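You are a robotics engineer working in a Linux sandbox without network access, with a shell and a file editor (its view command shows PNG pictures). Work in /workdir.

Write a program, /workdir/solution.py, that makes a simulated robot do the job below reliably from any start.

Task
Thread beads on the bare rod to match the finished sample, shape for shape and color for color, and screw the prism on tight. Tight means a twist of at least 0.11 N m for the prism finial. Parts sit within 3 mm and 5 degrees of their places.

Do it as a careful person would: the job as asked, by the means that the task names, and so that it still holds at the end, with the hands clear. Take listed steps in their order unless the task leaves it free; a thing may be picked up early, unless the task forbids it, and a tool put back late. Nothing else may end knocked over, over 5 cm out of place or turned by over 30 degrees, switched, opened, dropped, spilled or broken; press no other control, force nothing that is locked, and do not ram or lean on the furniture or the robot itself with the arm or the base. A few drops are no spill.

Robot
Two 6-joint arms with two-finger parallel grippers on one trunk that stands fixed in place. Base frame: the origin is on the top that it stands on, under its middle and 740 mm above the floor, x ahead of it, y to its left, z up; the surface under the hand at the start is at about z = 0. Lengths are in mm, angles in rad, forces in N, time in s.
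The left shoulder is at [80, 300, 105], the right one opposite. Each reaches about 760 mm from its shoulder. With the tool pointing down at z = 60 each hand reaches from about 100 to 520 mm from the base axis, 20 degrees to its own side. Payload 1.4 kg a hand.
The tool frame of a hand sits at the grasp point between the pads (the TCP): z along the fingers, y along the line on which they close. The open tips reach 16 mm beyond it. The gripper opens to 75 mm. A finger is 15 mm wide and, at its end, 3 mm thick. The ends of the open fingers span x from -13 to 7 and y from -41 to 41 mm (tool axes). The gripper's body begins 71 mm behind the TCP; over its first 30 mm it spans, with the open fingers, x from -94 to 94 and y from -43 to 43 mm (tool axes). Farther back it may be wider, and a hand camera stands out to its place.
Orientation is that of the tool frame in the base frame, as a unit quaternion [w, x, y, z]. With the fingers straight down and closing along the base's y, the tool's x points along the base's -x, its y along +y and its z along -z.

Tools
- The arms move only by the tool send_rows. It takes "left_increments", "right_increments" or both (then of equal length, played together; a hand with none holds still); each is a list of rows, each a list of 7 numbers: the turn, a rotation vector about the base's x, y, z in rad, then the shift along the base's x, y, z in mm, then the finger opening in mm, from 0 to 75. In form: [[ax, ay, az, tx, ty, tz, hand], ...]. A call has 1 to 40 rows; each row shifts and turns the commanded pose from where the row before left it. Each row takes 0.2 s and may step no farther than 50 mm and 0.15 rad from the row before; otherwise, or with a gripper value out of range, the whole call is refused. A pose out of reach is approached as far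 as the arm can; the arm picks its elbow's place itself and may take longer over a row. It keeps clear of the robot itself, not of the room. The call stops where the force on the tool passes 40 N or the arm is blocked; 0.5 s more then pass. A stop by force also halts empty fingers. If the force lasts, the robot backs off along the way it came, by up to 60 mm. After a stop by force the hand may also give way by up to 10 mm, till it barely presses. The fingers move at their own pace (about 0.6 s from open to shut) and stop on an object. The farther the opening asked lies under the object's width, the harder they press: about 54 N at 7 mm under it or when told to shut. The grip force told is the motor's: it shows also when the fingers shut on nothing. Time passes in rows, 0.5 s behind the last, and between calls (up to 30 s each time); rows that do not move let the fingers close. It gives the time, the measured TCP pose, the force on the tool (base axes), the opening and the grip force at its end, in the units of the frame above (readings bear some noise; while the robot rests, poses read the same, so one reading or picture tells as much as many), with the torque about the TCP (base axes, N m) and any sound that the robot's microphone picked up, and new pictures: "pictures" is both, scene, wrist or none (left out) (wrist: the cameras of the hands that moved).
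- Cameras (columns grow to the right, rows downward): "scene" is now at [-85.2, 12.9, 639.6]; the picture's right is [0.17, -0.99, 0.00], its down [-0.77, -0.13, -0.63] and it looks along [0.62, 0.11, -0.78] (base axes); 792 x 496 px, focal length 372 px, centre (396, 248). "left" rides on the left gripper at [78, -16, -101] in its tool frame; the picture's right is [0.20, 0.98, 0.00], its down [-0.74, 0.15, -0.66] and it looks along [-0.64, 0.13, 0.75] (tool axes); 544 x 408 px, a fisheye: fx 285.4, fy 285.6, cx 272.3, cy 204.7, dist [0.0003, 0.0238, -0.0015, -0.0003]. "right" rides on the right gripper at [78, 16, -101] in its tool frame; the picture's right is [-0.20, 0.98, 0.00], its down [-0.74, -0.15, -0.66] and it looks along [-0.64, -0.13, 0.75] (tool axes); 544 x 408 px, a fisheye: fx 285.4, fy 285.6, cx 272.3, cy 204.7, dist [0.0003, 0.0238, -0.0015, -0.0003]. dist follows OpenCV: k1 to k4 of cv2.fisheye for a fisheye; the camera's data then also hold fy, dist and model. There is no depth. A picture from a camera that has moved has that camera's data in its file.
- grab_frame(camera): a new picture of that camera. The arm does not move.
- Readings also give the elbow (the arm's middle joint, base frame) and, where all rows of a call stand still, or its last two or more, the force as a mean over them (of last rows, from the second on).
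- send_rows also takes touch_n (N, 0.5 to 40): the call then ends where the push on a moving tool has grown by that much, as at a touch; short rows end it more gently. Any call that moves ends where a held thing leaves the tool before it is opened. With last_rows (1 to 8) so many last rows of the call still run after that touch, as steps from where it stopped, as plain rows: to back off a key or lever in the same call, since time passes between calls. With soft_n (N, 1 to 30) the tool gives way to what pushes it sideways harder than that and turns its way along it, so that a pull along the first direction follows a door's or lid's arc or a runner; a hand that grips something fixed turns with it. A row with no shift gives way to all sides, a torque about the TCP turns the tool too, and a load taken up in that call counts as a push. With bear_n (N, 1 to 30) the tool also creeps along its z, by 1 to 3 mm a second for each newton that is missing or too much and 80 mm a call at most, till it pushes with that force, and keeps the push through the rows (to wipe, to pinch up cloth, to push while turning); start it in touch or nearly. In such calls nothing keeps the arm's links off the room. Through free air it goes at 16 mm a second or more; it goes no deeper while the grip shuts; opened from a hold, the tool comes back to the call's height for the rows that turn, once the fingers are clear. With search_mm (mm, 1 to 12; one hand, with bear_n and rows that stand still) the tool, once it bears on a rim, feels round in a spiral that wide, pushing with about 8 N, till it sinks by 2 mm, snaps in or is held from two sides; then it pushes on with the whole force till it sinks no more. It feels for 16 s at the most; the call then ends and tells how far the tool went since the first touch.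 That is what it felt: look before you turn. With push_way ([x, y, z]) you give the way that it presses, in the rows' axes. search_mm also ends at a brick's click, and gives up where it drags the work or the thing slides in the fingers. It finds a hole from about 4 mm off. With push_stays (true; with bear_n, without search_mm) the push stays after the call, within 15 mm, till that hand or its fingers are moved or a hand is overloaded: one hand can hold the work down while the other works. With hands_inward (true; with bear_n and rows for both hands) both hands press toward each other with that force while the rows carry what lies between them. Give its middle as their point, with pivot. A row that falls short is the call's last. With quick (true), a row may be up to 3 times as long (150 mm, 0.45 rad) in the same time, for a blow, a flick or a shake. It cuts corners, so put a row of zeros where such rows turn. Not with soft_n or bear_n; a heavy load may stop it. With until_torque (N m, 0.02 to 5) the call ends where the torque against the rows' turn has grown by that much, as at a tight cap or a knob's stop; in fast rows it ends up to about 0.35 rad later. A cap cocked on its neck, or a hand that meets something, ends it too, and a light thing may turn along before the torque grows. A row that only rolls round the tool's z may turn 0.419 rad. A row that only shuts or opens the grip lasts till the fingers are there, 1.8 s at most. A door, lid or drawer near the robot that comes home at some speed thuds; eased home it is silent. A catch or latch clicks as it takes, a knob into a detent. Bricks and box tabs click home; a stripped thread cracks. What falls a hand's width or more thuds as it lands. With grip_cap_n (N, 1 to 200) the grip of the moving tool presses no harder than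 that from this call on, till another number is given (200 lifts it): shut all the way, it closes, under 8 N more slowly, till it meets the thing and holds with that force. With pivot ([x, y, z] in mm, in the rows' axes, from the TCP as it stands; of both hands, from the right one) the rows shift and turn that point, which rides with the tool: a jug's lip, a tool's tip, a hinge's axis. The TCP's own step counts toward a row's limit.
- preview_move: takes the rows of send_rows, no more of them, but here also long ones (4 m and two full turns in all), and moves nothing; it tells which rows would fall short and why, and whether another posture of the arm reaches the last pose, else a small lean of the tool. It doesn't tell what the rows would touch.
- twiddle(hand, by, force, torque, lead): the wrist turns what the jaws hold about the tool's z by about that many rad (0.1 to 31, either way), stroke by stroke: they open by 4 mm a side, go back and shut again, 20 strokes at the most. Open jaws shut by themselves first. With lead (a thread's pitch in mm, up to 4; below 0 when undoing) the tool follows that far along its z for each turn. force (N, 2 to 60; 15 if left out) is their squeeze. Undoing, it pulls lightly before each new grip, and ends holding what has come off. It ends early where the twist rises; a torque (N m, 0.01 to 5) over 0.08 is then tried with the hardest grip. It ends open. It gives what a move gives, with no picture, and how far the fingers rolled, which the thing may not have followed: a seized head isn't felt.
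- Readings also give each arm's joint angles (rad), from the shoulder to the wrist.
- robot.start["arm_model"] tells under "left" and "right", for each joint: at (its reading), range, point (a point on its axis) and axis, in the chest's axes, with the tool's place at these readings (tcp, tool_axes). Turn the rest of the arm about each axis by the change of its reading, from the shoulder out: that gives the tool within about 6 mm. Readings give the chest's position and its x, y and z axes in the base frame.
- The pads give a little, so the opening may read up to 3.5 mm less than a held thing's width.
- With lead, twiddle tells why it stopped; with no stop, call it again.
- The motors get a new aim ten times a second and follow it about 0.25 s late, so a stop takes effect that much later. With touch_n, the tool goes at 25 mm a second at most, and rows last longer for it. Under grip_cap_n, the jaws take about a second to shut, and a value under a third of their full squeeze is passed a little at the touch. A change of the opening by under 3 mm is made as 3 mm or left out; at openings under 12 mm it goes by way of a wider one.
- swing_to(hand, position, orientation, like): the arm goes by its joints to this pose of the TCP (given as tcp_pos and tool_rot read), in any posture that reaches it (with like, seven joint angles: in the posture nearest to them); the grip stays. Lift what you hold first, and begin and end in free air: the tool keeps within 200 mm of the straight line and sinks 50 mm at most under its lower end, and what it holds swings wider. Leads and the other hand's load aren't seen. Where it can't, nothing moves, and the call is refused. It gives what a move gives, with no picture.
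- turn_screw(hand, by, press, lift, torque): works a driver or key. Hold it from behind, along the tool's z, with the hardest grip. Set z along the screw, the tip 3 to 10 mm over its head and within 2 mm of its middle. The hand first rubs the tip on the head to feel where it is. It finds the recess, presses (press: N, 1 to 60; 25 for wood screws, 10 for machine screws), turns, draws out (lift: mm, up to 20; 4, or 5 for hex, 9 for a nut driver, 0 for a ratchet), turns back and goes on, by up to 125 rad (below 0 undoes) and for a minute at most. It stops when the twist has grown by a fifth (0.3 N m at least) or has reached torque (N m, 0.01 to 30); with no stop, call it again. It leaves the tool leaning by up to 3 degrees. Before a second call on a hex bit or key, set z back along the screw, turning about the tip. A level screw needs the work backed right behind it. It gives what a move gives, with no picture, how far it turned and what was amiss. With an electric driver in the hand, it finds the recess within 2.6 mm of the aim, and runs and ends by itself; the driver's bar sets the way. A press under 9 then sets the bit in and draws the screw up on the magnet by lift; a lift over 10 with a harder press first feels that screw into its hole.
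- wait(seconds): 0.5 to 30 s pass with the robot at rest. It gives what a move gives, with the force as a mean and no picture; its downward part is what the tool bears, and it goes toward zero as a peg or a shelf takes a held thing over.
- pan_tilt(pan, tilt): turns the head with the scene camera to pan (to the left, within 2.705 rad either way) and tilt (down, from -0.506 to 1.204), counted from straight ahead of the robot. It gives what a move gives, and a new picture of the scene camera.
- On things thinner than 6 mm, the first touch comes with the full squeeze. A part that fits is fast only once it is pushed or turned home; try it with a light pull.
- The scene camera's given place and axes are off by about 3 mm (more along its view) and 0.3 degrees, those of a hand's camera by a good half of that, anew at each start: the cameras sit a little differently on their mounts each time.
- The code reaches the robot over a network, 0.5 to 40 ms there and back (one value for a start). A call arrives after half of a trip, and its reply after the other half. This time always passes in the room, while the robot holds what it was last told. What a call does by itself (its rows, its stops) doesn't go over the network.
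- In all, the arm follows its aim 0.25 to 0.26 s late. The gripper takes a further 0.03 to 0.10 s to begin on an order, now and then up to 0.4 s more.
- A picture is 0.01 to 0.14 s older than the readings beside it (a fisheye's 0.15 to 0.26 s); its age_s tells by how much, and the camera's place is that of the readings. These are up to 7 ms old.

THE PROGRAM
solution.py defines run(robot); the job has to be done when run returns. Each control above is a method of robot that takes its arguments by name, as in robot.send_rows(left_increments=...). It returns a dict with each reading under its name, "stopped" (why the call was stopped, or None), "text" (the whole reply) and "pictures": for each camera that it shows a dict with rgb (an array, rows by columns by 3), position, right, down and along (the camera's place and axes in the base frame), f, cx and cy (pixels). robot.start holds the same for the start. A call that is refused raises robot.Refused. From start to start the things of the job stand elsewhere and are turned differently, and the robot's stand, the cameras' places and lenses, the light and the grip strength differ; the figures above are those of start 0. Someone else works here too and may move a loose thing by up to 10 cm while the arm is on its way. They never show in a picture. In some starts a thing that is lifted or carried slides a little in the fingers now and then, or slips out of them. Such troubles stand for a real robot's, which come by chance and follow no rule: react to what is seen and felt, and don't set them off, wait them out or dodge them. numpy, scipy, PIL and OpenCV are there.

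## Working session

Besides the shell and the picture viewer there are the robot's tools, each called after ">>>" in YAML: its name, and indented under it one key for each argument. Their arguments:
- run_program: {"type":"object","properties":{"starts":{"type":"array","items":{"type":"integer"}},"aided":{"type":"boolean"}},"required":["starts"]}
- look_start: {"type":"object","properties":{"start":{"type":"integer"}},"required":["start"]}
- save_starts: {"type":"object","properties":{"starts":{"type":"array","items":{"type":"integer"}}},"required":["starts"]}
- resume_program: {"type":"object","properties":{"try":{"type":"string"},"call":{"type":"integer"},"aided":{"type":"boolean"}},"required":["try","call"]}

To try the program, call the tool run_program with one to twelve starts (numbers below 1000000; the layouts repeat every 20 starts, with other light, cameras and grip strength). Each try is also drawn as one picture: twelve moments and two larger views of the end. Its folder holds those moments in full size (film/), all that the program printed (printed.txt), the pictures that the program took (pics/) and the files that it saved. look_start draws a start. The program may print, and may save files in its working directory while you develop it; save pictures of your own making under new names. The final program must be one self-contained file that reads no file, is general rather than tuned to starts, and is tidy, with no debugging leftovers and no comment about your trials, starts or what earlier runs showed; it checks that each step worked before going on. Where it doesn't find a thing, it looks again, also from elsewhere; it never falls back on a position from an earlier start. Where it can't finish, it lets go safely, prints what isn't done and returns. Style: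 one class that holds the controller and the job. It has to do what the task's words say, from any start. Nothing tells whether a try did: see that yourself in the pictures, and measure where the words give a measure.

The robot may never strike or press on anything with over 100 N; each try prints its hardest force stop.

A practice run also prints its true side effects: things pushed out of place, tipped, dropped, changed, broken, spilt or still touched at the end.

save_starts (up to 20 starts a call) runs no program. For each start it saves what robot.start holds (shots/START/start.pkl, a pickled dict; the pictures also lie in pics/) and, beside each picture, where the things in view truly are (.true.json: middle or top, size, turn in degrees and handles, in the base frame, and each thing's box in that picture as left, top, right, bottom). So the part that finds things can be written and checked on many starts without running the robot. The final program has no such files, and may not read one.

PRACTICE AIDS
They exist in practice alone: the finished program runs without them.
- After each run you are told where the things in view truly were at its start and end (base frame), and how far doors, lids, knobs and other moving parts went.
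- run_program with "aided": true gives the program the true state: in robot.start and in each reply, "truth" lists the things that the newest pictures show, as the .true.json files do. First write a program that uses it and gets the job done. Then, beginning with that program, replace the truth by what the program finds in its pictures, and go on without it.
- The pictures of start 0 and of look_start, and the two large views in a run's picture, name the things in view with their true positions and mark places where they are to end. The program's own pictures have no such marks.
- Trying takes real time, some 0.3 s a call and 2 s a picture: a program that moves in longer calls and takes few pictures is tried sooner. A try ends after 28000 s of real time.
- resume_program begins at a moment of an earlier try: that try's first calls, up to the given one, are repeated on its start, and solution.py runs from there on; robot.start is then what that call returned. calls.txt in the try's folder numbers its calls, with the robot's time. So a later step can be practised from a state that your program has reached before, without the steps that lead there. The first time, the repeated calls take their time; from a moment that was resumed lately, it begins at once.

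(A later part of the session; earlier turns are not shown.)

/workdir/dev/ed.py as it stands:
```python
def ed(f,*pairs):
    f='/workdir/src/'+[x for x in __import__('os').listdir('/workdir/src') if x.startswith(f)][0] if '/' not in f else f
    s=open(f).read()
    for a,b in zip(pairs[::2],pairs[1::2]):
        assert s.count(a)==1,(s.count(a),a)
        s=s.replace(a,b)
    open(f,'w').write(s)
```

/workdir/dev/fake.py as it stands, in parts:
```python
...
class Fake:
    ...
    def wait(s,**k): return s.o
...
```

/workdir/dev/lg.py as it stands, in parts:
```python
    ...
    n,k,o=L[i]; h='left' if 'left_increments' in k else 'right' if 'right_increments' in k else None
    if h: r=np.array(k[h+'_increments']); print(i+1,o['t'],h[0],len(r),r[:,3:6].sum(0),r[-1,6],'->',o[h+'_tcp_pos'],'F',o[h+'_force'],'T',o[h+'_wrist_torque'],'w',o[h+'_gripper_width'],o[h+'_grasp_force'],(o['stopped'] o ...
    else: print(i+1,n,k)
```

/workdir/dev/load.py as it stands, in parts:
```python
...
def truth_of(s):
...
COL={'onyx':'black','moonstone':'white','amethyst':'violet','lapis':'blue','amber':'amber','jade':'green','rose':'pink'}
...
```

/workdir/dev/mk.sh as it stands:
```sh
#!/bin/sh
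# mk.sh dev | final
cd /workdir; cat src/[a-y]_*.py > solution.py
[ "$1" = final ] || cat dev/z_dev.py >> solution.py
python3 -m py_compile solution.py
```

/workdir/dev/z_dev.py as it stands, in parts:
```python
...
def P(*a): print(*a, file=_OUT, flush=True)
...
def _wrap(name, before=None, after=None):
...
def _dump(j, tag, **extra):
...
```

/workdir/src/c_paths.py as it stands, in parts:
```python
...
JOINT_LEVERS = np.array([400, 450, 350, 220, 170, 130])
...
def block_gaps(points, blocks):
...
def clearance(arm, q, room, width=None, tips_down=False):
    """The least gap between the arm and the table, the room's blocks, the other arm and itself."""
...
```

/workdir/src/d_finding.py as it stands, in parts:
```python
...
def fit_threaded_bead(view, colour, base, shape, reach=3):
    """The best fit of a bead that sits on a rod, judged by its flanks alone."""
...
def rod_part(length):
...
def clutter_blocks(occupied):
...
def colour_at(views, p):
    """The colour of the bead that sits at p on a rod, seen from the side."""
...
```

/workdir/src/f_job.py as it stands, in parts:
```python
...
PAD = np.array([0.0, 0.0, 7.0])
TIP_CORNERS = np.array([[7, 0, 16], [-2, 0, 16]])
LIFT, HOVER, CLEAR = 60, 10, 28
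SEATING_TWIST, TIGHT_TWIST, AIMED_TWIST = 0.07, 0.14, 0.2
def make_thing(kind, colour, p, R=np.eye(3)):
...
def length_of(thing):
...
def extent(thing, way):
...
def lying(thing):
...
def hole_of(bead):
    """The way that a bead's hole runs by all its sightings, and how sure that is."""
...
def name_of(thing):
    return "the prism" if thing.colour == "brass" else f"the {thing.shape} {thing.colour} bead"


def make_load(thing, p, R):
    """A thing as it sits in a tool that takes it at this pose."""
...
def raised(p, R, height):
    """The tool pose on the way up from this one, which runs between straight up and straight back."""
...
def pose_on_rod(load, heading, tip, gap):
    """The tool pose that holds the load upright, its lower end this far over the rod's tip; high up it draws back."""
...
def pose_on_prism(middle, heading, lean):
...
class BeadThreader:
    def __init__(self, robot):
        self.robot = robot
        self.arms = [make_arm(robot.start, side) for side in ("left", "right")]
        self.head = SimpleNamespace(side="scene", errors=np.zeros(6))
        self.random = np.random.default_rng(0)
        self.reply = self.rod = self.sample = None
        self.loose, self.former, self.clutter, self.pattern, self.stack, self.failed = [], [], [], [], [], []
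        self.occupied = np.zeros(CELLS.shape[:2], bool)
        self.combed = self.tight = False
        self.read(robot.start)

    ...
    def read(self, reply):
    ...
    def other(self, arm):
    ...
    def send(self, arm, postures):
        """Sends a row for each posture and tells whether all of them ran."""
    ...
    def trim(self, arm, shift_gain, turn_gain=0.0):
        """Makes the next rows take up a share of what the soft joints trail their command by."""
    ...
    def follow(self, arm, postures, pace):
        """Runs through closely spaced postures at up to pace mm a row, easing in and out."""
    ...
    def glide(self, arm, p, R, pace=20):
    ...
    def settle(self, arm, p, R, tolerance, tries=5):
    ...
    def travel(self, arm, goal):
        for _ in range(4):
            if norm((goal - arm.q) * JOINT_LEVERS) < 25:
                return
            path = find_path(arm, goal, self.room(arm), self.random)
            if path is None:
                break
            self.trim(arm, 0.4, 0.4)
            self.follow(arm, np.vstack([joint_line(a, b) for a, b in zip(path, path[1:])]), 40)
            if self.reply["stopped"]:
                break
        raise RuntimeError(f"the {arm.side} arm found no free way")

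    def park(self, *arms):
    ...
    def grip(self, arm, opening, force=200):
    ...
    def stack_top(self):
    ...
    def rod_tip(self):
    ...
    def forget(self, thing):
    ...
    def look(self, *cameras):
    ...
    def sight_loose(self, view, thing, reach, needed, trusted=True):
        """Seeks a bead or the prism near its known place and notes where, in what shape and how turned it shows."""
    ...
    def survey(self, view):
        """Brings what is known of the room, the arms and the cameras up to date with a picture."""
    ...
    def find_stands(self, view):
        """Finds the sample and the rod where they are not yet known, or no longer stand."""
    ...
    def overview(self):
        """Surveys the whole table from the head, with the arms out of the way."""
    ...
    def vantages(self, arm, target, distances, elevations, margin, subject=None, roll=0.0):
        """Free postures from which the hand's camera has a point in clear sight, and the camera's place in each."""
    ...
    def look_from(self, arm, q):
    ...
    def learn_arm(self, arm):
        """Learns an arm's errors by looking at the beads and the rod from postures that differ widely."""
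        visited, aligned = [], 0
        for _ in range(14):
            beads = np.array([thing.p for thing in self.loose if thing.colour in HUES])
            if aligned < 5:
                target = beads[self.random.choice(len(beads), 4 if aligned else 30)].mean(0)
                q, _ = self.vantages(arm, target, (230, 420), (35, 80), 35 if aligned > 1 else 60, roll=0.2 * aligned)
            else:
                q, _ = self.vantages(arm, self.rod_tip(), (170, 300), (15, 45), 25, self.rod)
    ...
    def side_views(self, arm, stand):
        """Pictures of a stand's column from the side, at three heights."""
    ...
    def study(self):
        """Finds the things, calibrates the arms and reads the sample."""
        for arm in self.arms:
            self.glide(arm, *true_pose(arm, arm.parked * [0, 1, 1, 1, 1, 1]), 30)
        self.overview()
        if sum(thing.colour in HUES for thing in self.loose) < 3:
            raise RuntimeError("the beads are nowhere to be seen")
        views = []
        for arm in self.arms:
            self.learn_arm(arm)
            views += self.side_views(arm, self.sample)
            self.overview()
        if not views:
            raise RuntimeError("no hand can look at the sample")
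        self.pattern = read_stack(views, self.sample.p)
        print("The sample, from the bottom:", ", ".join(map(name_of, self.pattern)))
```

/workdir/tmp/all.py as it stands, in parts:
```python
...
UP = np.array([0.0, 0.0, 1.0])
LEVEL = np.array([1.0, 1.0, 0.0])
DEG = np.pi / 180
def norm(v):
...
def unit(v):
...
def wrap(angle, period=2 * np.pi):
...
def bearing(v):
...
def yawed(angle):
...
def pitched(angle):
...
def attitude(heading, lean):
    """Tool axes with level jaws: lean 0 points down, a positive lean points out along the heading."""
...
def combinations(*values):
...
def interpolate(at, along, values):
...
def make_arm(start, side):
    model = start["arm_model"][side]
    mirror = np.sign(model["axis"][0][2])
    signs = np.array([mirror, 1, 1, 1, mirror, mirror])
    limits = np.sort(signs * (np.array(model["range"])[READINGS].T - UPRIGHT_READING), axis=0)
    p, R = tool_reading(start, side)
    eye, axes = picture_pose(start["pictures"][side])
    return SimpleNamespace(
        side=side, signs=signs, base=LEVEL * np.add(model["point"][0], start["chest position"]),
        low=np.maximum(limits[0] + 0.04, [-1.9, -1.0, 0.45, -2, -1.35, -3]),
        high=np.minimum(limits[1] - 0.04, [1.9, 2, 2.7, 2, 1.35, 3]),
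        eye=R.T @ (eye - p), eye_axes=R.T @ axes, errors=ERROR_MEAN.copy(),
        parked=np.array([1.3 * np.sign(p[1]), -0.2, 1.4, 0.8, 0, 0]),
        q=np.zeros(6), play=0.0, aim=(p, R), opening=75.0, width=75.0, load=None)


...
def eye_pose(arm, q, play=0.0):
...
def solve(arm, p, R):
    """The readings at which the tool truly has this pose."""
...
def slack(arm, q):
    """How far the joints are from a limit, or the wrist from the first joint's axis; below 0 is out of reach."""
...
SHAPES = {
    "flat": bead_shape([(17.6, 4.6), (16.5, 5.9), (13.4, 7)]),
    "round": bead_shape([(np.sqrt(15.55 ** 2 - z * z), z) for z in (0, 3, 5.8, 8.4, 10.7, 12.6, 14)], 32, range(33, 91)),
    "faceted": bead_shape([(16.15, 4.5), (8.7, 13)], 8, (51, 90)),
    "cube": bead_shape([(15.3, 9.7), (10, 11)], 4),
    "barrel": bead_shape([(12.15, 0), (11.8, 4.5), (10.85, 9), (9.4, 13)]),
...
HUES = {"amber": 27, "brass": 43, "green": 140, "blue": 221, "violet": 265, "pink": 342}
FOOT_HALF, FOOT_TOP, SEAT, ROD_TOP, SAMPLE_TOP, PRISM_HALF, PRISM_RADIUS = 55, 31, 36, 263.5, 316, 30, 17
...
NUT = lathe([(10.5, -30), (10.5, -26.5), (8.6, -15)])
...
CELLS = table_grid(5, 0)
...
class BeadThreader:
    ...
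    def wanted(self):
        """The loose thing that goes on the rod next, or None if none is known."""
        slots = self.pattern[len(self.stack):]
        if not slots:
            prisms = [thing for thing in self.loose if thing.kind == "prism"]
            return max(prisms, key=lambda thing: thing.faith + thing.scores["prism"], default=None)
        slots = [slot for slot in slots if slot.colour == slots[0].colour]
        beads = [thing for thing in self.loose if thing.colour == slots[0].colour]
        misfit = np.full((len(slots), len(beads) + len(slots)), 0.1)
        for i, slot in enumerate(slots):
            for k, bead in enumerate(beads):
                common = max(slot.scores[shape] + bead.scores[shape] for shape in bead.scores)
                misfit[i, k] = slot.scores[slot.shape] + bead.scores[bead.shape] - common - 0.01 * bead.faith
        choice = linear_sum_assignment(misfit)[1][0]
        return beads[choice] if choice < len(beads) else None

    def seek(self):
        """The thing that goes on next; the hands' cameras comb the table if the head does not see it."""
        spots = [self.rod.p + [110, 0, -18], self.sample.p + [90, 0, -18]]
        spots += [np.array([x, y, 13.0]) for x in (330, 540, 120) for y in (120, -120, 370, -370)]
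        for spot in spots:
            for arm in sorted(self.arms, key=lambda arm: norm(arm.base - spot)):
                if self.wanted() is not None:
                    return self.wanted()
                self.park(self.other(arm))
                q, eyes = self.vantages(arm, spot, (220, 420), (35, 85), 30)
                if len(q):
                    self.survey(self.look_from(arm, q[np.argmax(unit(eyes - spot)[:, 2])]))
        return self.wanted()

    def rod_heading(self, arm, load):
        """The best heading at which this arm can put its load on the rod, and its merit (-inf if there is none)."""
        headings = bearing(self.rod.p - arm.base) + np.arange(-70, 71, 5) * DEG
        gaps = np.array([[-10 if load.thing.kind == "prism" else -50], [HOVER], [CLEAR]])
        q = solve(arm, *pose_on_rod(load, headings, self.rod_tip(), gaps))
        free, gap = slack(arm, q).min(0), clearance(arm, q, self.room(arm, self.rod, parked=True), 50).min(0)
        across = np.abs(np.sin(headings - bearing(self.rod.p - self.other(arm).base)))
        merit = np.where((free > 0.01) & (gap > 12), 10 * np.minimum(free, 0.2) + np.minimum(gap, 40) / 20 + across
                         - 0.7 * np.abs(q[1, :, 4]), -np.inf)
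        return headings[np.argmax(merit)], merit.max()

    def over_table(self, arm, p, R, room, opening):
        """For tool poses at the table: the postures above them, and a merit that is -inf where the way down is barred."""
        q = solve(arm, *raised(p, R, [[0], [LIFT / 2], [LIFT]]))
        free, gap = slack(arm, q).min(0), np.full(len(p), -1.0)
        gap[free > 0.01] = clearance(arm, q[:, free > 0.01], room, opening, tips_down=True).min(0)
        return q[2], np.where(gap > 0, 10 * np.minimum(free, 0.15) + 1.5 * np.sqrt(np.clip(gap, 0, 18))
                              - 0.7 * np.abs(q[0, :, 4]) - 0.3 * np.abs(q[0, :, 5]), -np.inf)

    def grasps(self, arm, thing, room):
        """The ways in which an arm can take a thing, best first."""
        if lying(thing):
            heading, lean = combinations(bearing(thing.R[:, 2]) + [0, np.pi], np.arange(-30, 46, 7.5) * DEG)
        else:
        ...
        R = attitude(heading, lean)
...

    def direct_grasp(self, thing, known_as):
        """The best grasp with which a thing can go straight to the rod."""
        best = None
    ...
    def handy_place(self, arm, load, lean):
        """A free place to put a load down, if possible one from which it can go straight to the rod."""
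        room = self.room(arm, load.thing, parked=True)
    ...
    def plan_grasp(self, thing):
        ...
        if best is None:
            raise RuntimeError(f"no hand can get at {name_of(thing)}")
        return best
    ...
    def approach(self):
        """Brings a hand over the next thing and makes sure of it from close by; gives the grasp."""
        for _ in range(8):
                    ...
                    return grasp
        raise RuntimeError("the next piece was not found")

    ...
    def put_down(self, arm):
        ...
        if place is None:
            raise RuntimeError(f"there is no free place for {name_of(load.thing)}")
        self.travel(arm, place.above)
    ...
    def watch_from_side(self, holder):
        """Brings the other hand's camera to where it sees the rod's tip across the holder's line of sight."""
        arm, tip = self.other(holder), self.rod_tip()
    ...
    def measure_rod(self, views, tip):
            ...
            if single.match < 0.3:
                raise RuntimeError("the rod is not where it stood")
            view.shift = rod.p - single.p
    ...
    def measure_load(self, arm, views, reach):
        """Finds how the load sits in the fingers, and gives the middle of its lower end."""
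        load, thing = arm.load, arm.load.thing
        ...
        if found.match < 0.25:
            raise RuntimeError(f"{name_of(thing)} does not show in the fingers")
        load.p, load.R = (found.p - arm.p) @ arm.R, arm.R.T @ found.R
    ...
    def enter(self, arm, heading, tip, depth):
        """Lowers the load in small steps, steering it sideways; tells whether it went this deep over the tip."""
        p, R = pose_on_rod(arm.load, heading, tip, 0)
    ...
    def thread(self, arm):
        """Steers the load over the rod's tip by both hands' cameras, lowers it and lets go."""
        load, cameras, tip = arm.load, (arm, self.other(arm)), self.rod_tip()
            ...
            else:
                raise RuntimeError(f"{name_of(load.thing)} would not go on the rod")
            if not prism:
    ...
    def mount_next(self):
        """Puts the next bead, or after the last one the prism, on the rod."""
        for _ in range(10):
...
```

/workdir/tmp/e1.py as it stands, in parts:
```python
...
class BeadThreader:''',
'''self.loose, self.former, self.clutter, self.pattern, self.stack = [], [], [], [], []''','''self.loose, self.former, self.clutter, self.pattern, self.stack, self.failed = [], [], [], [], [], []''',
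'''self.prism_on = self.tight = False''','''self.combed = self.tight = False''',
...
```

```bash
cd /workdir && cat > src/g_handling.py <<'E'

    # ------------------------------------------------------------ choosing and planning

    def wanted(self):
        """The loose thing that goes on the rod next, or None if none is known."""
        slots = self.pattern[len(self.stack):]
        if not slots:
            prisms = [thing for thing in self.loose if thing.kind == "prism"]
            return max(prisms, key=lambda thing: thing.faith + thing.scores["prism"], default=None)
        slots = [slot for slot in slots if slot.colour == slots[0].colour]
        beads = [thing for thing in self.loose if thing.colour == slots[0].colour]
        misfit = np.full((len(slots), len(beads) + len(slots)), 0.15 if self.combed else 0.03)
        for i, slot in enumerate(slots):
            for k, bead in enumerate(beads):
                common = max(slot.scores[shape] + bead.scores[shape] for shape in bead.scores)
                misfit[i, k] = slot.scores[slot.shape] + 0.99 * bead.scores[bead.shape] - common - 0.002 * bead.faith
        choice = linear_sum_assignment(misfit)[1][0]
        return beads[choice] if choice < len(beads) else None

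    def examine(self, bead):
        """Looks at a coloured bead from new sides till its shape and the way of its hole are plain."""
        for _ in range(6):
            plain = hole_of(bead)[1] > 0.9 and any(weight > 0.5 for weight, _ in bead.fits.values())
            if plain or len(bead.examined) == 5 or not any(bead is thing for thing in self.loose):
                return
            options = []
            for arm in self.arms:
                q, eyes = self.vantages(arm, bead.p, (160, 320), (30, 60), 25, bead)
                apart = np.subtract.outer(bearing(eyes - bead.p), bead.examined)
                novelty = (np.abs(np.sin(apart)) + 0.5 * np.abs(np.sin(apart / 2))).min(1, initial=1.4)
                merit = novelty - norm(eyes - bead.p) / 400 - unit(eyes - bead.p)[:, 2]
                options += zip(merit, [arm] * len(q), q, bearing(eyes - bead.p))
            if options:
                _, arm, q, side = max(options, key=lambda option: option[0])
                bead.examined.append(side)
                self.park(self.other(arm))
                self.survey(self.look_from(arm, q))

    def seek(self):
        """The thing that goes on next; the hands' cameras comb the table if the head does not see it."""
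        colours = [slot.colour for slot in self.pattern[len(self.stack):][:1] if slot.colour in HUES]
        spots = [stand.p * LEVEL + 100 * unit(stand.p * LEVEL) + 13 * UP for stand in (self.rod, self.sample)]
        spots += [np.array([x, y, 13.0]) for x in (330, 540, 120) for y in (120, -120, 370, -370)]
        for spot in spots:
            for arm in sorted(self.arms, key=lambda arm: norm(arm.base - spot)):
                for bead in self.loose:
                    if bead.colour in colours:
                        self.examine(bead)
                if self.combed or self.wanted() is not None:
                    return self.wanted()
                self.park(self.other(arm))
                q, eyes = self.vantages(arm, spot, (220, 420), (35, 85), 30)
                if len(q):
                    self.survey(self.look_from(arm, q[np.argmax(unit(eyes - spot)[:, 2])]))
        self.combed = True
        return self.seek()

    def rod_heading(self, arm, load):
        """The best heading at which this arm can put its load on the rod, and its merit (-inf if there is none)."""
        headings = bearing(self.rod.p - arm.base) + np.arange(-70, 71, 5) * DEG
        gaps = np.array([[-10 if load.thing.kind == "prism" else -50], [HOVER], [CLEAR]])
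        q = solve(arm, *pose_on_rod(load, headings, self.rod_tip(), gaps))
        free, gap = slack(arm, q).min(0), clearance(arm, q, self.room(arm, self.rod, parked=True), 50).min(0)
        across = np.abs(np.sin(headings - bearing(self.rod.p - self.other(arm).base)))
        merit = np.where((free > 0.01) & (gap > 12), 10 * np.minimum(free, 0.2) + np.minimum(gap, 40) / 20 + across
                         - 0.7 * np.abs(q[1, :, 4]), -np.inf)
        return headings[np.argmax(merit)], merit.max()

    def over_table(self, arm, p, R, room, opening):
        """For tool poses at the table: the postures above them, and a merit that is -inf where the way down is barred."""
        q = solve(arm, *raised(p, R, [[0], [LIFT / 2], [LIFT]]))
        free, gap = slack(arm, q).min(0), np.full(len(p), -1.0)
        gap[free > 0.01] = clearance(arm, q[:, free > 0.01], room, opening, tips_down=True).min(0)
        failures = sum(np.exp(-norm(q[2] - posture) / 0.7) for posture in arm.failed)
        return q[2], np.where(gap > 0, 10 * np.minimum(free, 0.15) + 1.5 * np.sqrt(np.clip(gap, 0, 18))
                              - 0.7 * np.abs(q[0, :, 4]) - 0.3 * np.abs(q[0, :, 5]) - 3 * failures, -np.inf)

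    def grasps(self, arm, thing, room):
        """The ways in which an arm can take a thing, best first."""
        if lying(thing):
            headings = bearing(thing.R[:, 2]) + np.arange(0, 360, 180 if thing.kind == "prism" else 90) * DEG
            leans = np.arange(-45, 46, 7.5)
        else:
            sides = SHAPES[thing.shape].sides
            headings = bearing(thing.R[:, 0]) + (np.arange(sides) + 0.5) * 2 * np.pi / sides
            leans = np.array([-30, -15, 0, 15, 30, 34, 38, 42, 45, 47])
        heading, lean = combinations(headings, leans * DEG)
        R = attitude(heading, lean)
        p = thing.p - R @ PAD
        p[:, 2] = np.maximum(p[:, 2], thing.p[2] - extent(thing, UP) / 2 + 1.5 - (R @ TIP_CORNERS.T)[:, 2].min(1))
        opening = extent(thing, R[..., 1]).max() + 15
        above, merit = self.over_table(arm, p, R, room, opening)
        merit = merit + 2 * np.exp(-norm((above - arm.q) * JOINT_LEVERS) / 40) - lying(thing) * np.abs(lean + 0.4)
        return [SimpleNamespace(arm=arm, p=p[i], R=R[i], above=above[i], merit=merit[i], opening=opening,
                                load=make_load(thing, p[i], R[i])) for i in np.argsort(-merit) if merit[i] > -np.inf]

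    def direct_grasp(self, thing, known_as):
        """The best grasp with which a thing can go straight to the rod."""
        best = None
        for arm in self.arms:
            at_rod = {}
            for grasp in self.grasps(arm, thing, self.room(arm, known_as, parked=True)):
                key = tuple(np.round(grasp.load.R[:, 2], 2))
                if key not in at_rod:
                    at_rod[key] = self.rod_heading(arm, grasp.load)[1] if grasp.load.tries else -np.inf
                grasp.merit += at_rod[key]
                if grasp.merit > (-np.inf if best is None else best.merit):
                    best = grasp
        return best

    def handy_place(self, arm, load):
        """A free place to put a load down, if possible one from which it can go straight to the rod."""
        room = self.room(arm, load.thing, parked=True)
        spots = self.random.uniform([130, -330, 0], [480, 330, 0], (4000, 3))
        space = np.minimum(block_gaps(spots, room.blocks), 70)
        spots, space = spots[space > 40][:500] + extent(load.thing, UP) / 2 * UP, space[space > 40][:500]
        R = attitude(bearing(spots - arm.base) + self.random.uniform(-2, 2, len(spots)), load.lean)
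        p = spots - R @ load.p
        above, merit = self.over_table(arm, p, R, room, load.width + 15)
        merit, places = merit + space / 15, []
        for i in self.random.permutation(np.argsort(-merit)[:min(120, np.isfinite(merit).sum())])[:40]:
            moved = make_thing(load.thing.kind, load.thing.colour, spots[i], R[i] @ load.rest_axes)
            moved.shape, moved.scores = load.thing.shape, load.thing.scores
            then = self.direct_grasp(moved, load.thing)
            places.append(SimpleNamespace(p=p[i], R=R[i], above=above[i], thing=moved, useful=then is not None,
                                          merit=merit[i] + (then.merit if then else -10)))
            if sum(place.useful for place in places) == 8:
                break
        return max(places, key=lambda place: place.merit, default=None)

    def plan_grasp(self, thing):
        """The grasp that takes a thing to the rod or, where none does so well, to a handier place."""
        best = self.direct_grasp(thing, thing)
        if best is not None and best.merit > 6.5:
            return best
        for arm in self.arms:
            for grasp in self.grasps(arm, thing, self.room(arm, thing, parked=True))[:1]:
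                place = self.handy_place(arm, grasp.load)
                grasp.merit -= 0 if place and place.useful else 20
                if place and (best is None or grasp.merit > best.merit):
                    best, grasp.load.tries = grasp, 0
        if best is None:
            raise RuntimeError(f"no hand can get at {name_of(thing)}")
        return best

    # ------------------------------------------------------------ taking and putting down

    def approach(self):
        """Brings a hand over the next thing and makes sure of it from close by; gives the grasp."""
        for _ in range(8):
            thing = self.seek()
            if thing is None:
                break
            grasp = self.plan_grasp(thing)
            arm = grasp.arm
            self.park(self.other(arm))
            view = self.look_from(arm, grasp.above)
            self.survey(view)
            if view.key not in thing.fits and not self.sight_loose(view, thing, 14, 0.5):
                self.forget(thing)
                self.overview()
            elif self.seek() is thing:
                grasp = self.plan_grasp(thing)
                if grasp.arm is arm and norm((grasp.above - arm.q) * JOINT_LEVERS) < 90:
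                    return grasp
        raise RuntimeError("the next piece was not found")

    def take(self, grasp):
        arm, thing = grasp.arm, grasp.load.thing
        arm.opening = float(grasp.opening)
        self.travel(arm, grasp.above)
        for height, tolerance in ((32, 2), (6, 1.5), (0, 0.9)):
            p, R = raised(grasp.p, grasp.R, height)
            if not self.glide(arm, p, R, 10) or norm(arm.p - p) > 9 or self.settle(arm, p, R, tolerance, 3) > 5:
                break
        else:
            self.grip(arm, 0, 40)
            if -7 < arm.width - grasp.load.width < 5:
                self.forget(thing)
                arm.load = grasp.load
                arm.load.p = (thing.p - arm.p) @ arm.R * [1, 0, 1]
            else:
                self.grip(arm, grasp.opening)
        self.glide(arm, *raised(grasp.p, grasp.R, LIFT))
        if arm.load is None:
            arm.failed.append(grasp.above)
            raise RuntimeError(f"the fingers did not get hold of {name_of(thing)}")
        return arm

    def put_down(self, arm):
        load, arm.load = arm.load, None
        place = self.handy_place(arm, load)
        arm.load = load
        if place is None:
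            raise RuntimeError(f"there is no free place for {name_of(load.thing)}")
        self.travel(arm, place.above)
        self.glide(arm, place.p + 10 * UP, place.R)
        self.settle(arm, place.p + 10 * UP, place.R, 2, 3)
        self.glide(arm, place.p - 2 * UP, place.R, 3)
        arm.load = None
        self.grip(arm, load.width + 15)
        self.loose.append(place.thing)
        self.glide(arm, *raised(place.p, place.R, LIFT))

    # ------------------------------------------------------------ threading

    def watch_from_side(self, holder):
        """Brings the other hand's camera to where it sees the rod's tip across the holder's line of sight."""
        arm, tip = self.other(holder), self.rod_tip()
        q, eyes = self.vantages(arm, tip, (170, 400), (2, 18), 25, self.rod)
        if not len(q):
            raise RuntimeError("there is no place to watch the rod from")
        along = unit((eyes - tip) * LEVEL) @ unit((eye_pose(holder, holder.q)[0] - tip) * LEVEL)
        arm.opening = 75.0
        self.travel(arm, q[np.argmin(norm(eyes - tip) + 300 * (along - 0.15) ** 2)])

    def measure_rod(self, views, tip):
        """Finds the rod's tip in the hands' pictures, and shifts the views to agree on it."""
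        free = ROD_TOP - self.stack_top() - 1
        parts = [rod_part(min(free, length)) for length in (12, 45)]
        if free < 20:
            top = self.stack[-1]
            parts.append((SHAPES[top.shape].vertices @ top.R.T + (top.p[2] - ROD_TOP) * UP, top.colour))
        rod = fit(views, parts, tip, np.eye(3), [4, 4, 3, 0.004, 0.004, 0.1], 7)
        for view in views:
            single = fit([view], parts, rod.p, rod.R, [1, 1, 2, 0, 0, 0], 2)
            if single.match < 0.3:
                raise RuntimeError("the rod is not where it stood")
            view.shift = rod.p - single.p
            view.p = view.p + view.shift
        return rod.p

    def measure_load(self, arm, views, reach):
        """Finds how the load sits in the fingers, and gives the middle of its lower end."""
        load, thing = arm.load, arm.load.thing
        part = NUT if thing.kind == "prism" else SHAPES[thing.shape].vertices, thing.colour if thing.colour in HUES else None
        found = fit(views, [part], arm.p + arm.R @ load.p, arm.R @ load.R, [3, 3, 3, 0.015, 0.015, 0.05], reach)
        if found.match < 0.25:
            raise RuntimeError(f"{name_of(thing)} does not show in the fingers")
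        load.p, load.R = (found.p - arm.p) @ arm.R, arm.R.T @ found.R
        return found.p - found.R[:, 2] * length_of(thing) / 2

    def enter(self, arm, heading, tip, depth):
        """Lowers the load in small steps, steering it sideways; tells whether it went this deep over the tip."""
        p, R = pose_on_rod(arm.load, heading, tip, 0)
        self.glide(arm, p + 2.5 * UP, R, 3)
        self.settle(arm, p + 2.5 * UP, R, 0.6, 6)
        for sunk in np.arange(0, depth + 9, 2):
            self.trim(arm, 0.8 * LEVEL)
            self.send(arm, solve(arm, p - np.outer([sunk - 1, sunk], UP), R))
            if p[2] - arm.p[2] > depth:
                return norm((p - arm.p) * LEVEL) < 4
            if sunk - (p[2] - arm.p[2]) > 8:
                break
        return False

    def shows_on_rod(self, view, piece):
        if piece.kind == "prism":
            found = fit([view], [(NUT, "brass")], piece.p, np.eye(3), [3, 3, 3, 0.02, 0.02, 0], 7)
        else:
            found = fit_threaded_bead(view, piece.colour if piece.colour in HUES else None,
                                      piece.p - length_of(piece) / 2 * UP, piece.shape, 5)
            piece.R = found.R
            bare = fit([view], [rod_part(20)], piece.p + 10 * UP, np.eye(3), [3, 3, 0, 0, 0, 0], 5, span=np.inf)
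            if colour_at([view], found.p) != piece.colour:
                return False
        return found.match > 0.4

    def confirm(self, arm, piece):
        """Counts a piece as mounted if it shows on top of the stack from the side."""
        piece.p = self.rod.p * LEVEL + (self.stack_top() + length_of(piece) / 2) * UP
        self.stack.append(piece)
        for arm in (self.other(arm), arm):
            q, eyes = self.vantages(arm, piece.p, (170, 380), (0, 35), 25, self.rod)
            if len(q) and self.shows_on_rod(self.look_from(arm, q[np.argmin(norm(eyes - piece.p) + eyes[:, 2])]), piece):
                return
        self.stack.pop()

    def thread(self, arm):
        """Steers the load over the rod's tip by both hands' cameras, lowers it and lets go."""
        load, cameras, tip = arm.load, (arm, self.other(arm)), self.rod_tip()
        load.tries -= 1
        prism = load.thing.kind == "prism"
        heading = self.rod_heading(arm, load)[0]
        self.travel(arm, solve(arm, *pose_on_rod(load, heading, tip, CLEAR)))
        self.settle(arm, *pose_on_rod(load, heading, tip, CLEAR), 3)
        self.measure_rod(self.look(arm), tip)
        try:
            self.glide(arm, *pose_on_rod(load, heading, tip, HOVER), 5)
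            self.watch_from_side(arm)
            for _ in range(6):
                views = self.look(*cameras)
                tip = self.measure_rod(views, tip)
                self.measure_load(arm, views, 8)
                if self.enter(arm, heading, tip, 3.5 if prism else 7):
                    after = self.look(*cameras)
                    for view, earlier in zip(after, views):
                        view.p = view.p + earlier.shift
                    end = self.measure_load(arm, after, 5) - tip
                    if norm(end[:2]) < 3.5 and end[2] < (-2.5 if prism else -4.5):
                        break
                self.glide(arm, *pose_on_rod(load, heading, tip, HOVER), 5)
            else:
                raise RuntimeError(f"{name_of(load.thing)} would not go on the rod")
            if not prism:
                self.glide(arm, *pose_on_rod(load, heading, tip, max(-50, self.stack_top() + 2 - ROD_TOP)), 6)
            arm.load = None
            self.grip(arm, load.width + 22)
        finally:
            self.glide(arm, *pose_on_rod(load, heading, tip, CLEAR), 15)
            if arm.load is None:
                self.confirm(arm, load.thing)

    def mount_next(self):
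        """Puts the next bead, or after the last one the prism, on the rod."""
        count, reason = len(self.stack), "the next piece did not get onto the rod"
        for arm in self.arms:
            arm.failed = []
        for attempt in range(14):
            self.combed &= attempt % 7 > 0
            try:
                self.overview()
                arm = next((arm for arm in self.arms if arm.load), None) or self.take(self.approach())
                if arm.load.tries:
                    self.thread(arm)
                else:
                    self.put_down(arm)
            except (RuntimeError, self.robot.Refused) as trouble:
                reason = str(trouble)
                print(f"A setback: {reason}.")
            if len(self.stack) > count:
                return
        raise RuntimeError(reason)

    # ------------------------------------------------------------ screwing

    def plan_strokes(self):
        """The arm, the lean and the falling headings that give the longest free stroke round the prism."""
        plans = []
        for arm in self.arms:
            room = self.room(arm, self.rod, parked=True)
            headings = bearing(self.rod.p - arm.base) - np.arange(-90, 91, 10) * DEG
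            for lean in np.arange(45, 81, 5) * DEG:
                p, R = pose_on_prism(self.stack[-1].p, headings, lean)
                q = solve(arm, np.array([p, p - 55 * R[..., 2]]), R)
                free = (slack(arm, q) > 0.04) & (clearance(arm, q, room, 75) > 18) & (np.abs(q[..., 4]) < 1.15)
                for first, last in zip(*np.triu_indices(len(headings), 2)):
                    if last - first < 12 and free[0, first:last + 1].all() and free[1, (first + last + 1) // 2]:
                        merit = last - first - 5 * abs(lean - 60 * DEG) - np.abs(q[0, [first, last], 4]).max()
                        plans.append((merit, arm, lean, headings[first:last + 1]))
        if not plans:
            raise RuntimeError("no hand has room to turn the prism")
        return max(plans, key=lambda plan: plan[0])[1:]

    def twist(self, arm, readings=1):
        """The torque on the hand about the rod's axis."""
        twists = [self.reply[arm.side + "_wrist_torque"][2]]
        for _ in range(readings - 1):
            self.read(self.robot.wait(seconds=0.5))
            twists.append(self.reply[arm.side + "_wrist_torque"][2])
        return np.mean(twists)

    def circle(self, arm, middles, headings, lean):
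        postures = np.vstack([arm.q, solve(arm, *pose_on_prism(middles, headings, lean))])
        if not self.follow(arm, postures, 25):
            raise RuntimeError("the hand was stopped on its way round the prism")

    def sight_prism(self, arm, middle):
        found = fit(self.look(arm), [(NUT, "brass")], middle, np.eye(3), [4, 4, 0.3, 0, 0, 0], 7)
        if found.match < 0.3:
            raise RuntimeError("the prism does not show on the rod")
        return found.p

    def screw(self):
        """Turns the prism clockwise, stroke by stroke, till the twist shows that it is tight."""
        arm, lean, headings = self.plan_strokes()
        half, middles, idle = len(headings) // 2, np.tile(self.stack[-1].p, (len(headings), 1)), []
        p, R = pose_on_prism(middles[half], headings[half], lean)
        arm.opening = 70.0
        self.travel(arm, solve(arm, p - 55 * R[:, 2], R))
        try:
            self.glide(arm, p, R, 10)
            self.circle(arm, middles[half::-1], headings[half::-1], lean)
            for i, heading in enumerate(headings):
                self.circle(arm, middles[i], heading, lean)
                idle.append(self.twist(arm, 3))
                middles[i:] = self.sight_prism(arm, middles[i])
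            idle = np.polyval(np.polyfit(headings[1:], idle[1:], 1), headings)
            for _ in range(int(8 * 2 * np.pi / np.ptp(headings))):
                self.circle(arm, middles[::-1], headings[::-1], lean)
                middles += self.sight_prism(arm, middles[0]) - middles[0]
                self.settle(arm, *pose_on_prism(middles[0], headings[0], lean), 1.2, 3)
                self.grip(arm, 0)
                if not 24 < arm.width < 38:
                    raise RuntimeError("the fingers did not get hold of the prism")
                step, twists = 0.0, [0]
                while step < len(headings) - 1 and not self.tight:
                    step += 0.4 if twists[-1] > SEATING_TWIST else 1
                    *middle, heading, zero = interpolate(step, np.arange(len(headings)), np.c_[middles, headings, idle])
                    self.circle(arm, np.array(middle), heading, lean)
                    twists.append(self.twist(arm, 5 if self.twist(arm) - zero > SEATING_TWIST else 1) - zero)
                    self.tight = twists[-1] > AIMED_TWIST or min(twists[-5:]) > TIGHT_TWIST
                self.grip(arm, 70)
                if self.tight:
                    return
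            raise RuntimeError("the prism does not get tight")
        finally:
            self.grip(arm, 70)
            here = np.argmin(np.abs(wrap(headings - bearing(arm.R[:, 2]))))
            way = np.linspace(here, half, abs(half - here) + 1).astype(int)
            self.circle(arm, middles[way], headings[way], lean)
            self.glide(arm, p - 55 * R[:, 2], R, 10)

    # ------------------------------------------------------------ the whole job

    def leave(self):
        """Puts down what is still held and takes the hands away."""
        for arm in sorted(self.arms, key=lambda arm: arm.load is not None):
            try:
                if arm.load is not None:
                    self.put_down(arm)
                self.park(arm)
            except (RuntimeError, self.robot.Refused) as trouble:
                print(f"The {arm.side} hand is not clear: {trouble}.")

    def run(self):
        try:
            self.study()
            for _ in range(len(self.pattern) + 1):
                self.mount_next()
            self.overview()
            self.screw()
            print("Done: the beads match the sample and the prism is screwed on tight.")
        except (RuntimeError, self.robot.Refused) as trouble:
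            missing = [name_of(bead) for bead in self.pattern[len(self.stack):]] if self.pattern else ["the beads"]
            missing.append("the prism" if len(self.stack) <= len(self.pattern) else "tightening the prism")
            print(f"Stopped, because {trouble}. Not done: {', '.join(missing)}.")
        finally:
            self.leave()


def run(robot):
    BeadThreader(robot).run()
E
python3 - <<'E'
exec(open('/workdir/dev/ed.py').read())
ed('a_','width=75.0, load=None)','width=75.0, load=None, failed=[])')
ed('f_','self.stack, self.failed = [], [], [], [], [], []','self.stack = [], [], [], [], []',
'''                break
        raise RuntimeError(f"the {arm.side} arm found no free way")''','''                break
        arm.failed.append(goal)
        raise RuntimeError(f"the {arm.side} arm found no free way")''',
'''            views += self.side_views(arm, self.sample)
            self.overview()
''','''            views += self.side_views(arm, self.sample)
            self.park(arm)
''')
ed('g_','''            bare = fit([view], [rod_part(20)], piece.p + 10 * UP, np.eye(3), [3, 3, 0, 0, 0, 0], 5, span=np.inf)
''','')
E
cat > dev/hooks_base.py <<'E'
def _n(j): return f'[{j.robot.n}]'
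_wrap('approach', after=lambda j, g: P(_n(j), 'APPROACH', name_of(g.load.thing), g.load.thing.p, 'tilt', round(np.arccos(min(1, abs(g.load.thing.R[2, 2]))) / DEG), g.arm.side, 'lean', round(g.load.lean / DEG), 'merit', round(g.merit, 1), 'relay' * (not g.load.tries)))
_wrap('settle', after=lambda j, r, arm, p, *a: P(_n(j), '  settle', arm.p - p))
_wrap('take', after=lambda j, r, g: P(_n(j), 'TAKEN width', g.arm.width, round(g.load.width, 1), g.arm.load.p))
_wrap('put_down', after=lambda j, r, a: P(_n(j), 'PUT', j.loose[-1].p))
_wrap('measure_rod', after=lambda j, r, views, tip: P(_n(j), '  rod', r, r - tip, [v.shift for v in views], 'm', _M[-len(views):]))
_wrap('measure_load', after=lambda j, r, arm, *a: P(_n(j), '  load', arm.load.p, (arm.R @ arm.load.R[:, 2]) / DEG * LEVEL, 'end', r, 'm', _M[-1]))
_wrap('enter', after=lambda j, r, arm, h, tip, d: P(_n(j), 'ENTER', r, arm.p - pose_on_rod(arm.load, h, tip, 0)[0], 'h', round(h / DEG)))
_wrap('shows_on_rod', after=lambda j, r, v, piece: P(_n(j), '  SHOWS', r, _M[-1]))
_wrap('sight_prism', after=lambda j, r, arm, m: P(_n(j), '  nut', r, 'm', _M[-1]))
_wrap('plan_strokes', after=lambda j, r: P(_n(j), 'STROKES', r[0].side, r[1] / DEG, r[2] / DEG))
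_wrap('twist', after=lambda j, r, arm, n=1: n > 1 and P(_n(j), '  twist', round(r, 3), round(bearing(arm.R[:, 2]) / DEG)))
for _f in ('thread', 'mount_next', 'travel', 'send', 'plan_grasp', 'overview', 'watch_from_side', 'screw', 'circle'): _wrap(_f)
_wrap('mount_next', after=lambda j, r: (P(_n(j), 'MOUNTED', len(j.stack)), _dump(j, 'mark')))
_M, _fit = [], fit
def fit(*a, **k):
    r = _fit(*a, **k); _M.append(round(float(r.match), 2)); del _M[:-5]; return r
E
cat > dev/hooks.py <<'E'
exec(open('/workdir/dev/hooks_base.py').read())
def main(r): BeadThreader(r).run()
E
cat > tmp/plan.py <<'E'
exec(open('dev/fake.py').read())
for s in (map(int,sys.argv[1:]) if sys.argv[1:] else range(20)):
    f=Fake(s); j=BeadThreader(f); t0=time.time(); v,=j.look(j.head); j.find_stands(v); j.survey(v)
    for t in truth_of(s):
        if 'bead' in t['name'] or 'prism' in t['name']:
            c=np.array(t['centre']); j.loose=[x for x in j.loose if norm(x.p-c)>25]
            if 'prism' in t['name']: th=make_thing('prism','brass',c,yawed(t['yaw']*DEG+np.pi)@pitched(np.pi/2))
            else: th=make_thing('bead',COL[t['name'].split()[1]],c,yawed(t['yaw']*DEG)); th.shape=t['name'].split()[0]
            j.loose.append(th); j.occupied&=norm(CELLS-th.p)>45
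    j.clutter=clutter_blocks(j.occupied)
    out=[]
    for th in j.loose:
        try:
            g=j.plan_grasp(th); d=j.direct_grasp(th,th) if not g.load.tries else None
            out.append(f"{th.shape[:2] if th.kind=='bead' else 'PR'}:{g.arm.side[0]}{g.load.lean/DEG:.0f}{'' if g.load.tries else '*'}/{g.merit:.0f}"+(f"({d.merit:.0f})" if d else ''))
        except RuntimeError as e: out.append('NONE '+name_of(th)+str(th.p))
    j.stack=[make_thing('prism','brass',j.rod.p*LEVEL+286*UP)]; a,l,h=j.plan_strokes()
    print(s,round(time.time()-t0),' '.join(out),'|',a.side[0],round(l/DEG),round(np.ptp(h)/DEG))
E
sh dev/mk.sh dev; (python3 tmp/plan.py 0 1 2 3 4 5 6 7 8 9 > tmp/p1.txt 2>&1 & python3 tmp/plan.py 10 11 12 13 14 15 16 17 18 19 > tmp/p2.txt 2>&1; wait); cat tmp/p1.txt tmp/p2.txt
```

```text
0 4 ro:r42/13 fl:l42/12 ro:r42/12 fl:l42/13 fa:l38/12 cu:l38/11 ba:r42/13 fl:l42/13 ro:l42/13 cu:l42/12 fa:r42/12 PR:r7/12 ba:r42/12 | r 65 110
1 5 fl:r45/11 ro:r42/12 fl:r42/12 fa:l42/11 cu:l-15*/7 ba:r42/13 fl:r38/12 ro:r42/12 cu:r42/12 fa:r38/12 PR:r-22/12 ro:r42/12 ba:r42/12 | r 65 110
2 4 fa:r-30/12 ro:r42/13 fl:l42/13 ro:r42/12 fl:r42/12 fa:r42/13 cu:l42/12 ba:l42/13 fl:r42/13 ro:r42/13 cu:r42/12 fa:r47/9 PR:r-15/12 ba:r42/13 | l 65 110
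3 6 ba:l42/12 fl:l45/12 ro:l42/12 fl:l38/12 fa:l42/12 cu:l42/11 ba:l42/11 fl:l42/12 ro:r45/11 cu:r42/11 fa:l42/12 PR:r-7*/7 ro:l42/12 | l 55 100
4 5 fa:r-15/11 fl:r42/12 ro:r45/12 fl:r42/11 fa:r42/11 cu:r42/12 ba:r47/10 fl:r42/12 ro:r45/12 cu:r42/12 fa:r42/11 PR:r-7/11 ro:r45/11 ba:r42/12 | l 70 100
5 5 ro:r42/13 fl:r42/12 ro:r38/12 fl:r42/13 fa:r38/12 cu:r42/12 ba:r42/13 fl:r42/12 ro:r42/13 cu:l0*/8 fa:r42/12 PR:l-22/12 ba:r42/13 | r 60 100
6 5 ro:r42/12 fl:r42/13 ro:l42/13 fl:l42/12 fa:l42/13 cu:l42/13 ba:l42/12 fl:r42/13 ro:r42/13 cu:r42/12 fa:l42/13 PR:r0*/7 ba:l42/12 | r 65 110
7 4 ro:l42/13 fl:l42/13 ro:r45/12 fl:l42/13 cu:l42/12 ba:l42/13 fl:l38/12 ro:r45/12 cu:r45/11 fa:l38/11 PR:l-15/12 ba:r45/12 | l 65 110
8 4 ro:l42/13 fl:l42/13 ro:l42/12 fl:l42/13 fa:r45/11 cu:l42/12 ba:l42/12 fl:r45/12 ro:l42/13 cu:l42/13 fa:l38/11 PR:l-7/11 ba:l42/12 | l 65 110
9 3 fl:r42/13 ro:r42/12 fl:l42/13 fa:l42/12 cu:r38/11 ba:r42/13 fl:l42/12 ro:l42/13 cu:r42/11 fa:r42/11 PR:r0/12 ro:r42/13 ba:l42/12 | r 65 110
10 5 ro:l42/12 fl:l42/11 ro:l42/12 fl:l42/12 fa:l42/12 cu:l42/12 ba:l42/13 fl:l38/8 ro:l42/13 cu:l42/12 fa:l42/10 PR:r7/12 ba:l42/12 | l 60 100
11 6 fa:r-22*/7 ro:r42/12 fl:l42/12 ro:r42/12 fl:r42/12 fa:r38/10 cu:l42/12 ba:r42/13 fl:r42/13 ro:l42/13 cu:r42/13 fa:l42/12 PR:l-15*/8 ba:l42/12 | r 65 110
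12 5 ba:l42/12 fl:l42/12 ro:l42/12 fl:l47/11 fa:r42/12 cu:l42/11 ba:l42/13 fl:r45/11 ro:l42/12 cu:l42/11 fa:l38/8 PR:l-7/12 ro:r45/11 | l 65 110
13 5 ro:r-22/12 fl:r42/13 ro:r42/13 fl:l42/13 fa:l42/12 cu:l42/12 ba:l42/13 fl:r42/13 ro:l42/13 cu:r42/13 fa:r42/12 PR:r-15/13 ba:r42/13 ro:r42/13 | r 65 110
14 4 ba:r42/12 ro:r42/13 fl:l42/12 ro:r42/13 fl:l42/12 fa:r42/12 cu:r42/12 ba:l42/12 fl:r42/13 ro:r45/12 cu:l42/12 fa:l42/13 PR:l15/8 | r 60 100
15 4 fl:r42/12 ro:l42/13 fl:l42/12 fa:l42/10 cu:r42/12 ba:r42/13 fl:l42/13 ro:l42/13 cu:l42/12 fa:l42/12 PR:r-7/12 ba:l42/12 ro:r42/13 | r 65 110
16 5 ro:r42/12 fl:r42/13 ro:r42/13 fl:r42/12 fa:l42/13 cu:l42/12 ba:r42/13 fl:r42/13 ro:r42/13 cu:r38/12 fa:l42/9 PR:r-22*/7 ba:r42/13 | l 65 110
17 7 fl:r45/11 ro:r45/11 fl:r45/9 fa:r0*/8(6) cu:r45/12 ba:r45/12 fl:r45/12 ro:r45/11 cu:l0*/8 fa:r45/11 PR:l-22/12 ro:r45/12 ba:r45/12 | r 60 100
18 3 ro:r42/12 fl:l42/13 ro:l42/13 fl:r42/13 cu:r42/12 ba:l42/12 fl:r45/12 ro:r42/13 cu:l42/12 fa:l42/12 PR:l-22/12 ba:r42/13 | r 65 110
19 4 ro:r42/12 fl:r42/13 ro:l42/12 fl:l42/13 fa:r42/13 cu:l38/12 ba:l42/12 fl:r38/8 ro:l42/12 cu:r42/13 fa:l42/13 PR:l0/12 ba:l42/12 | l 65 110
```

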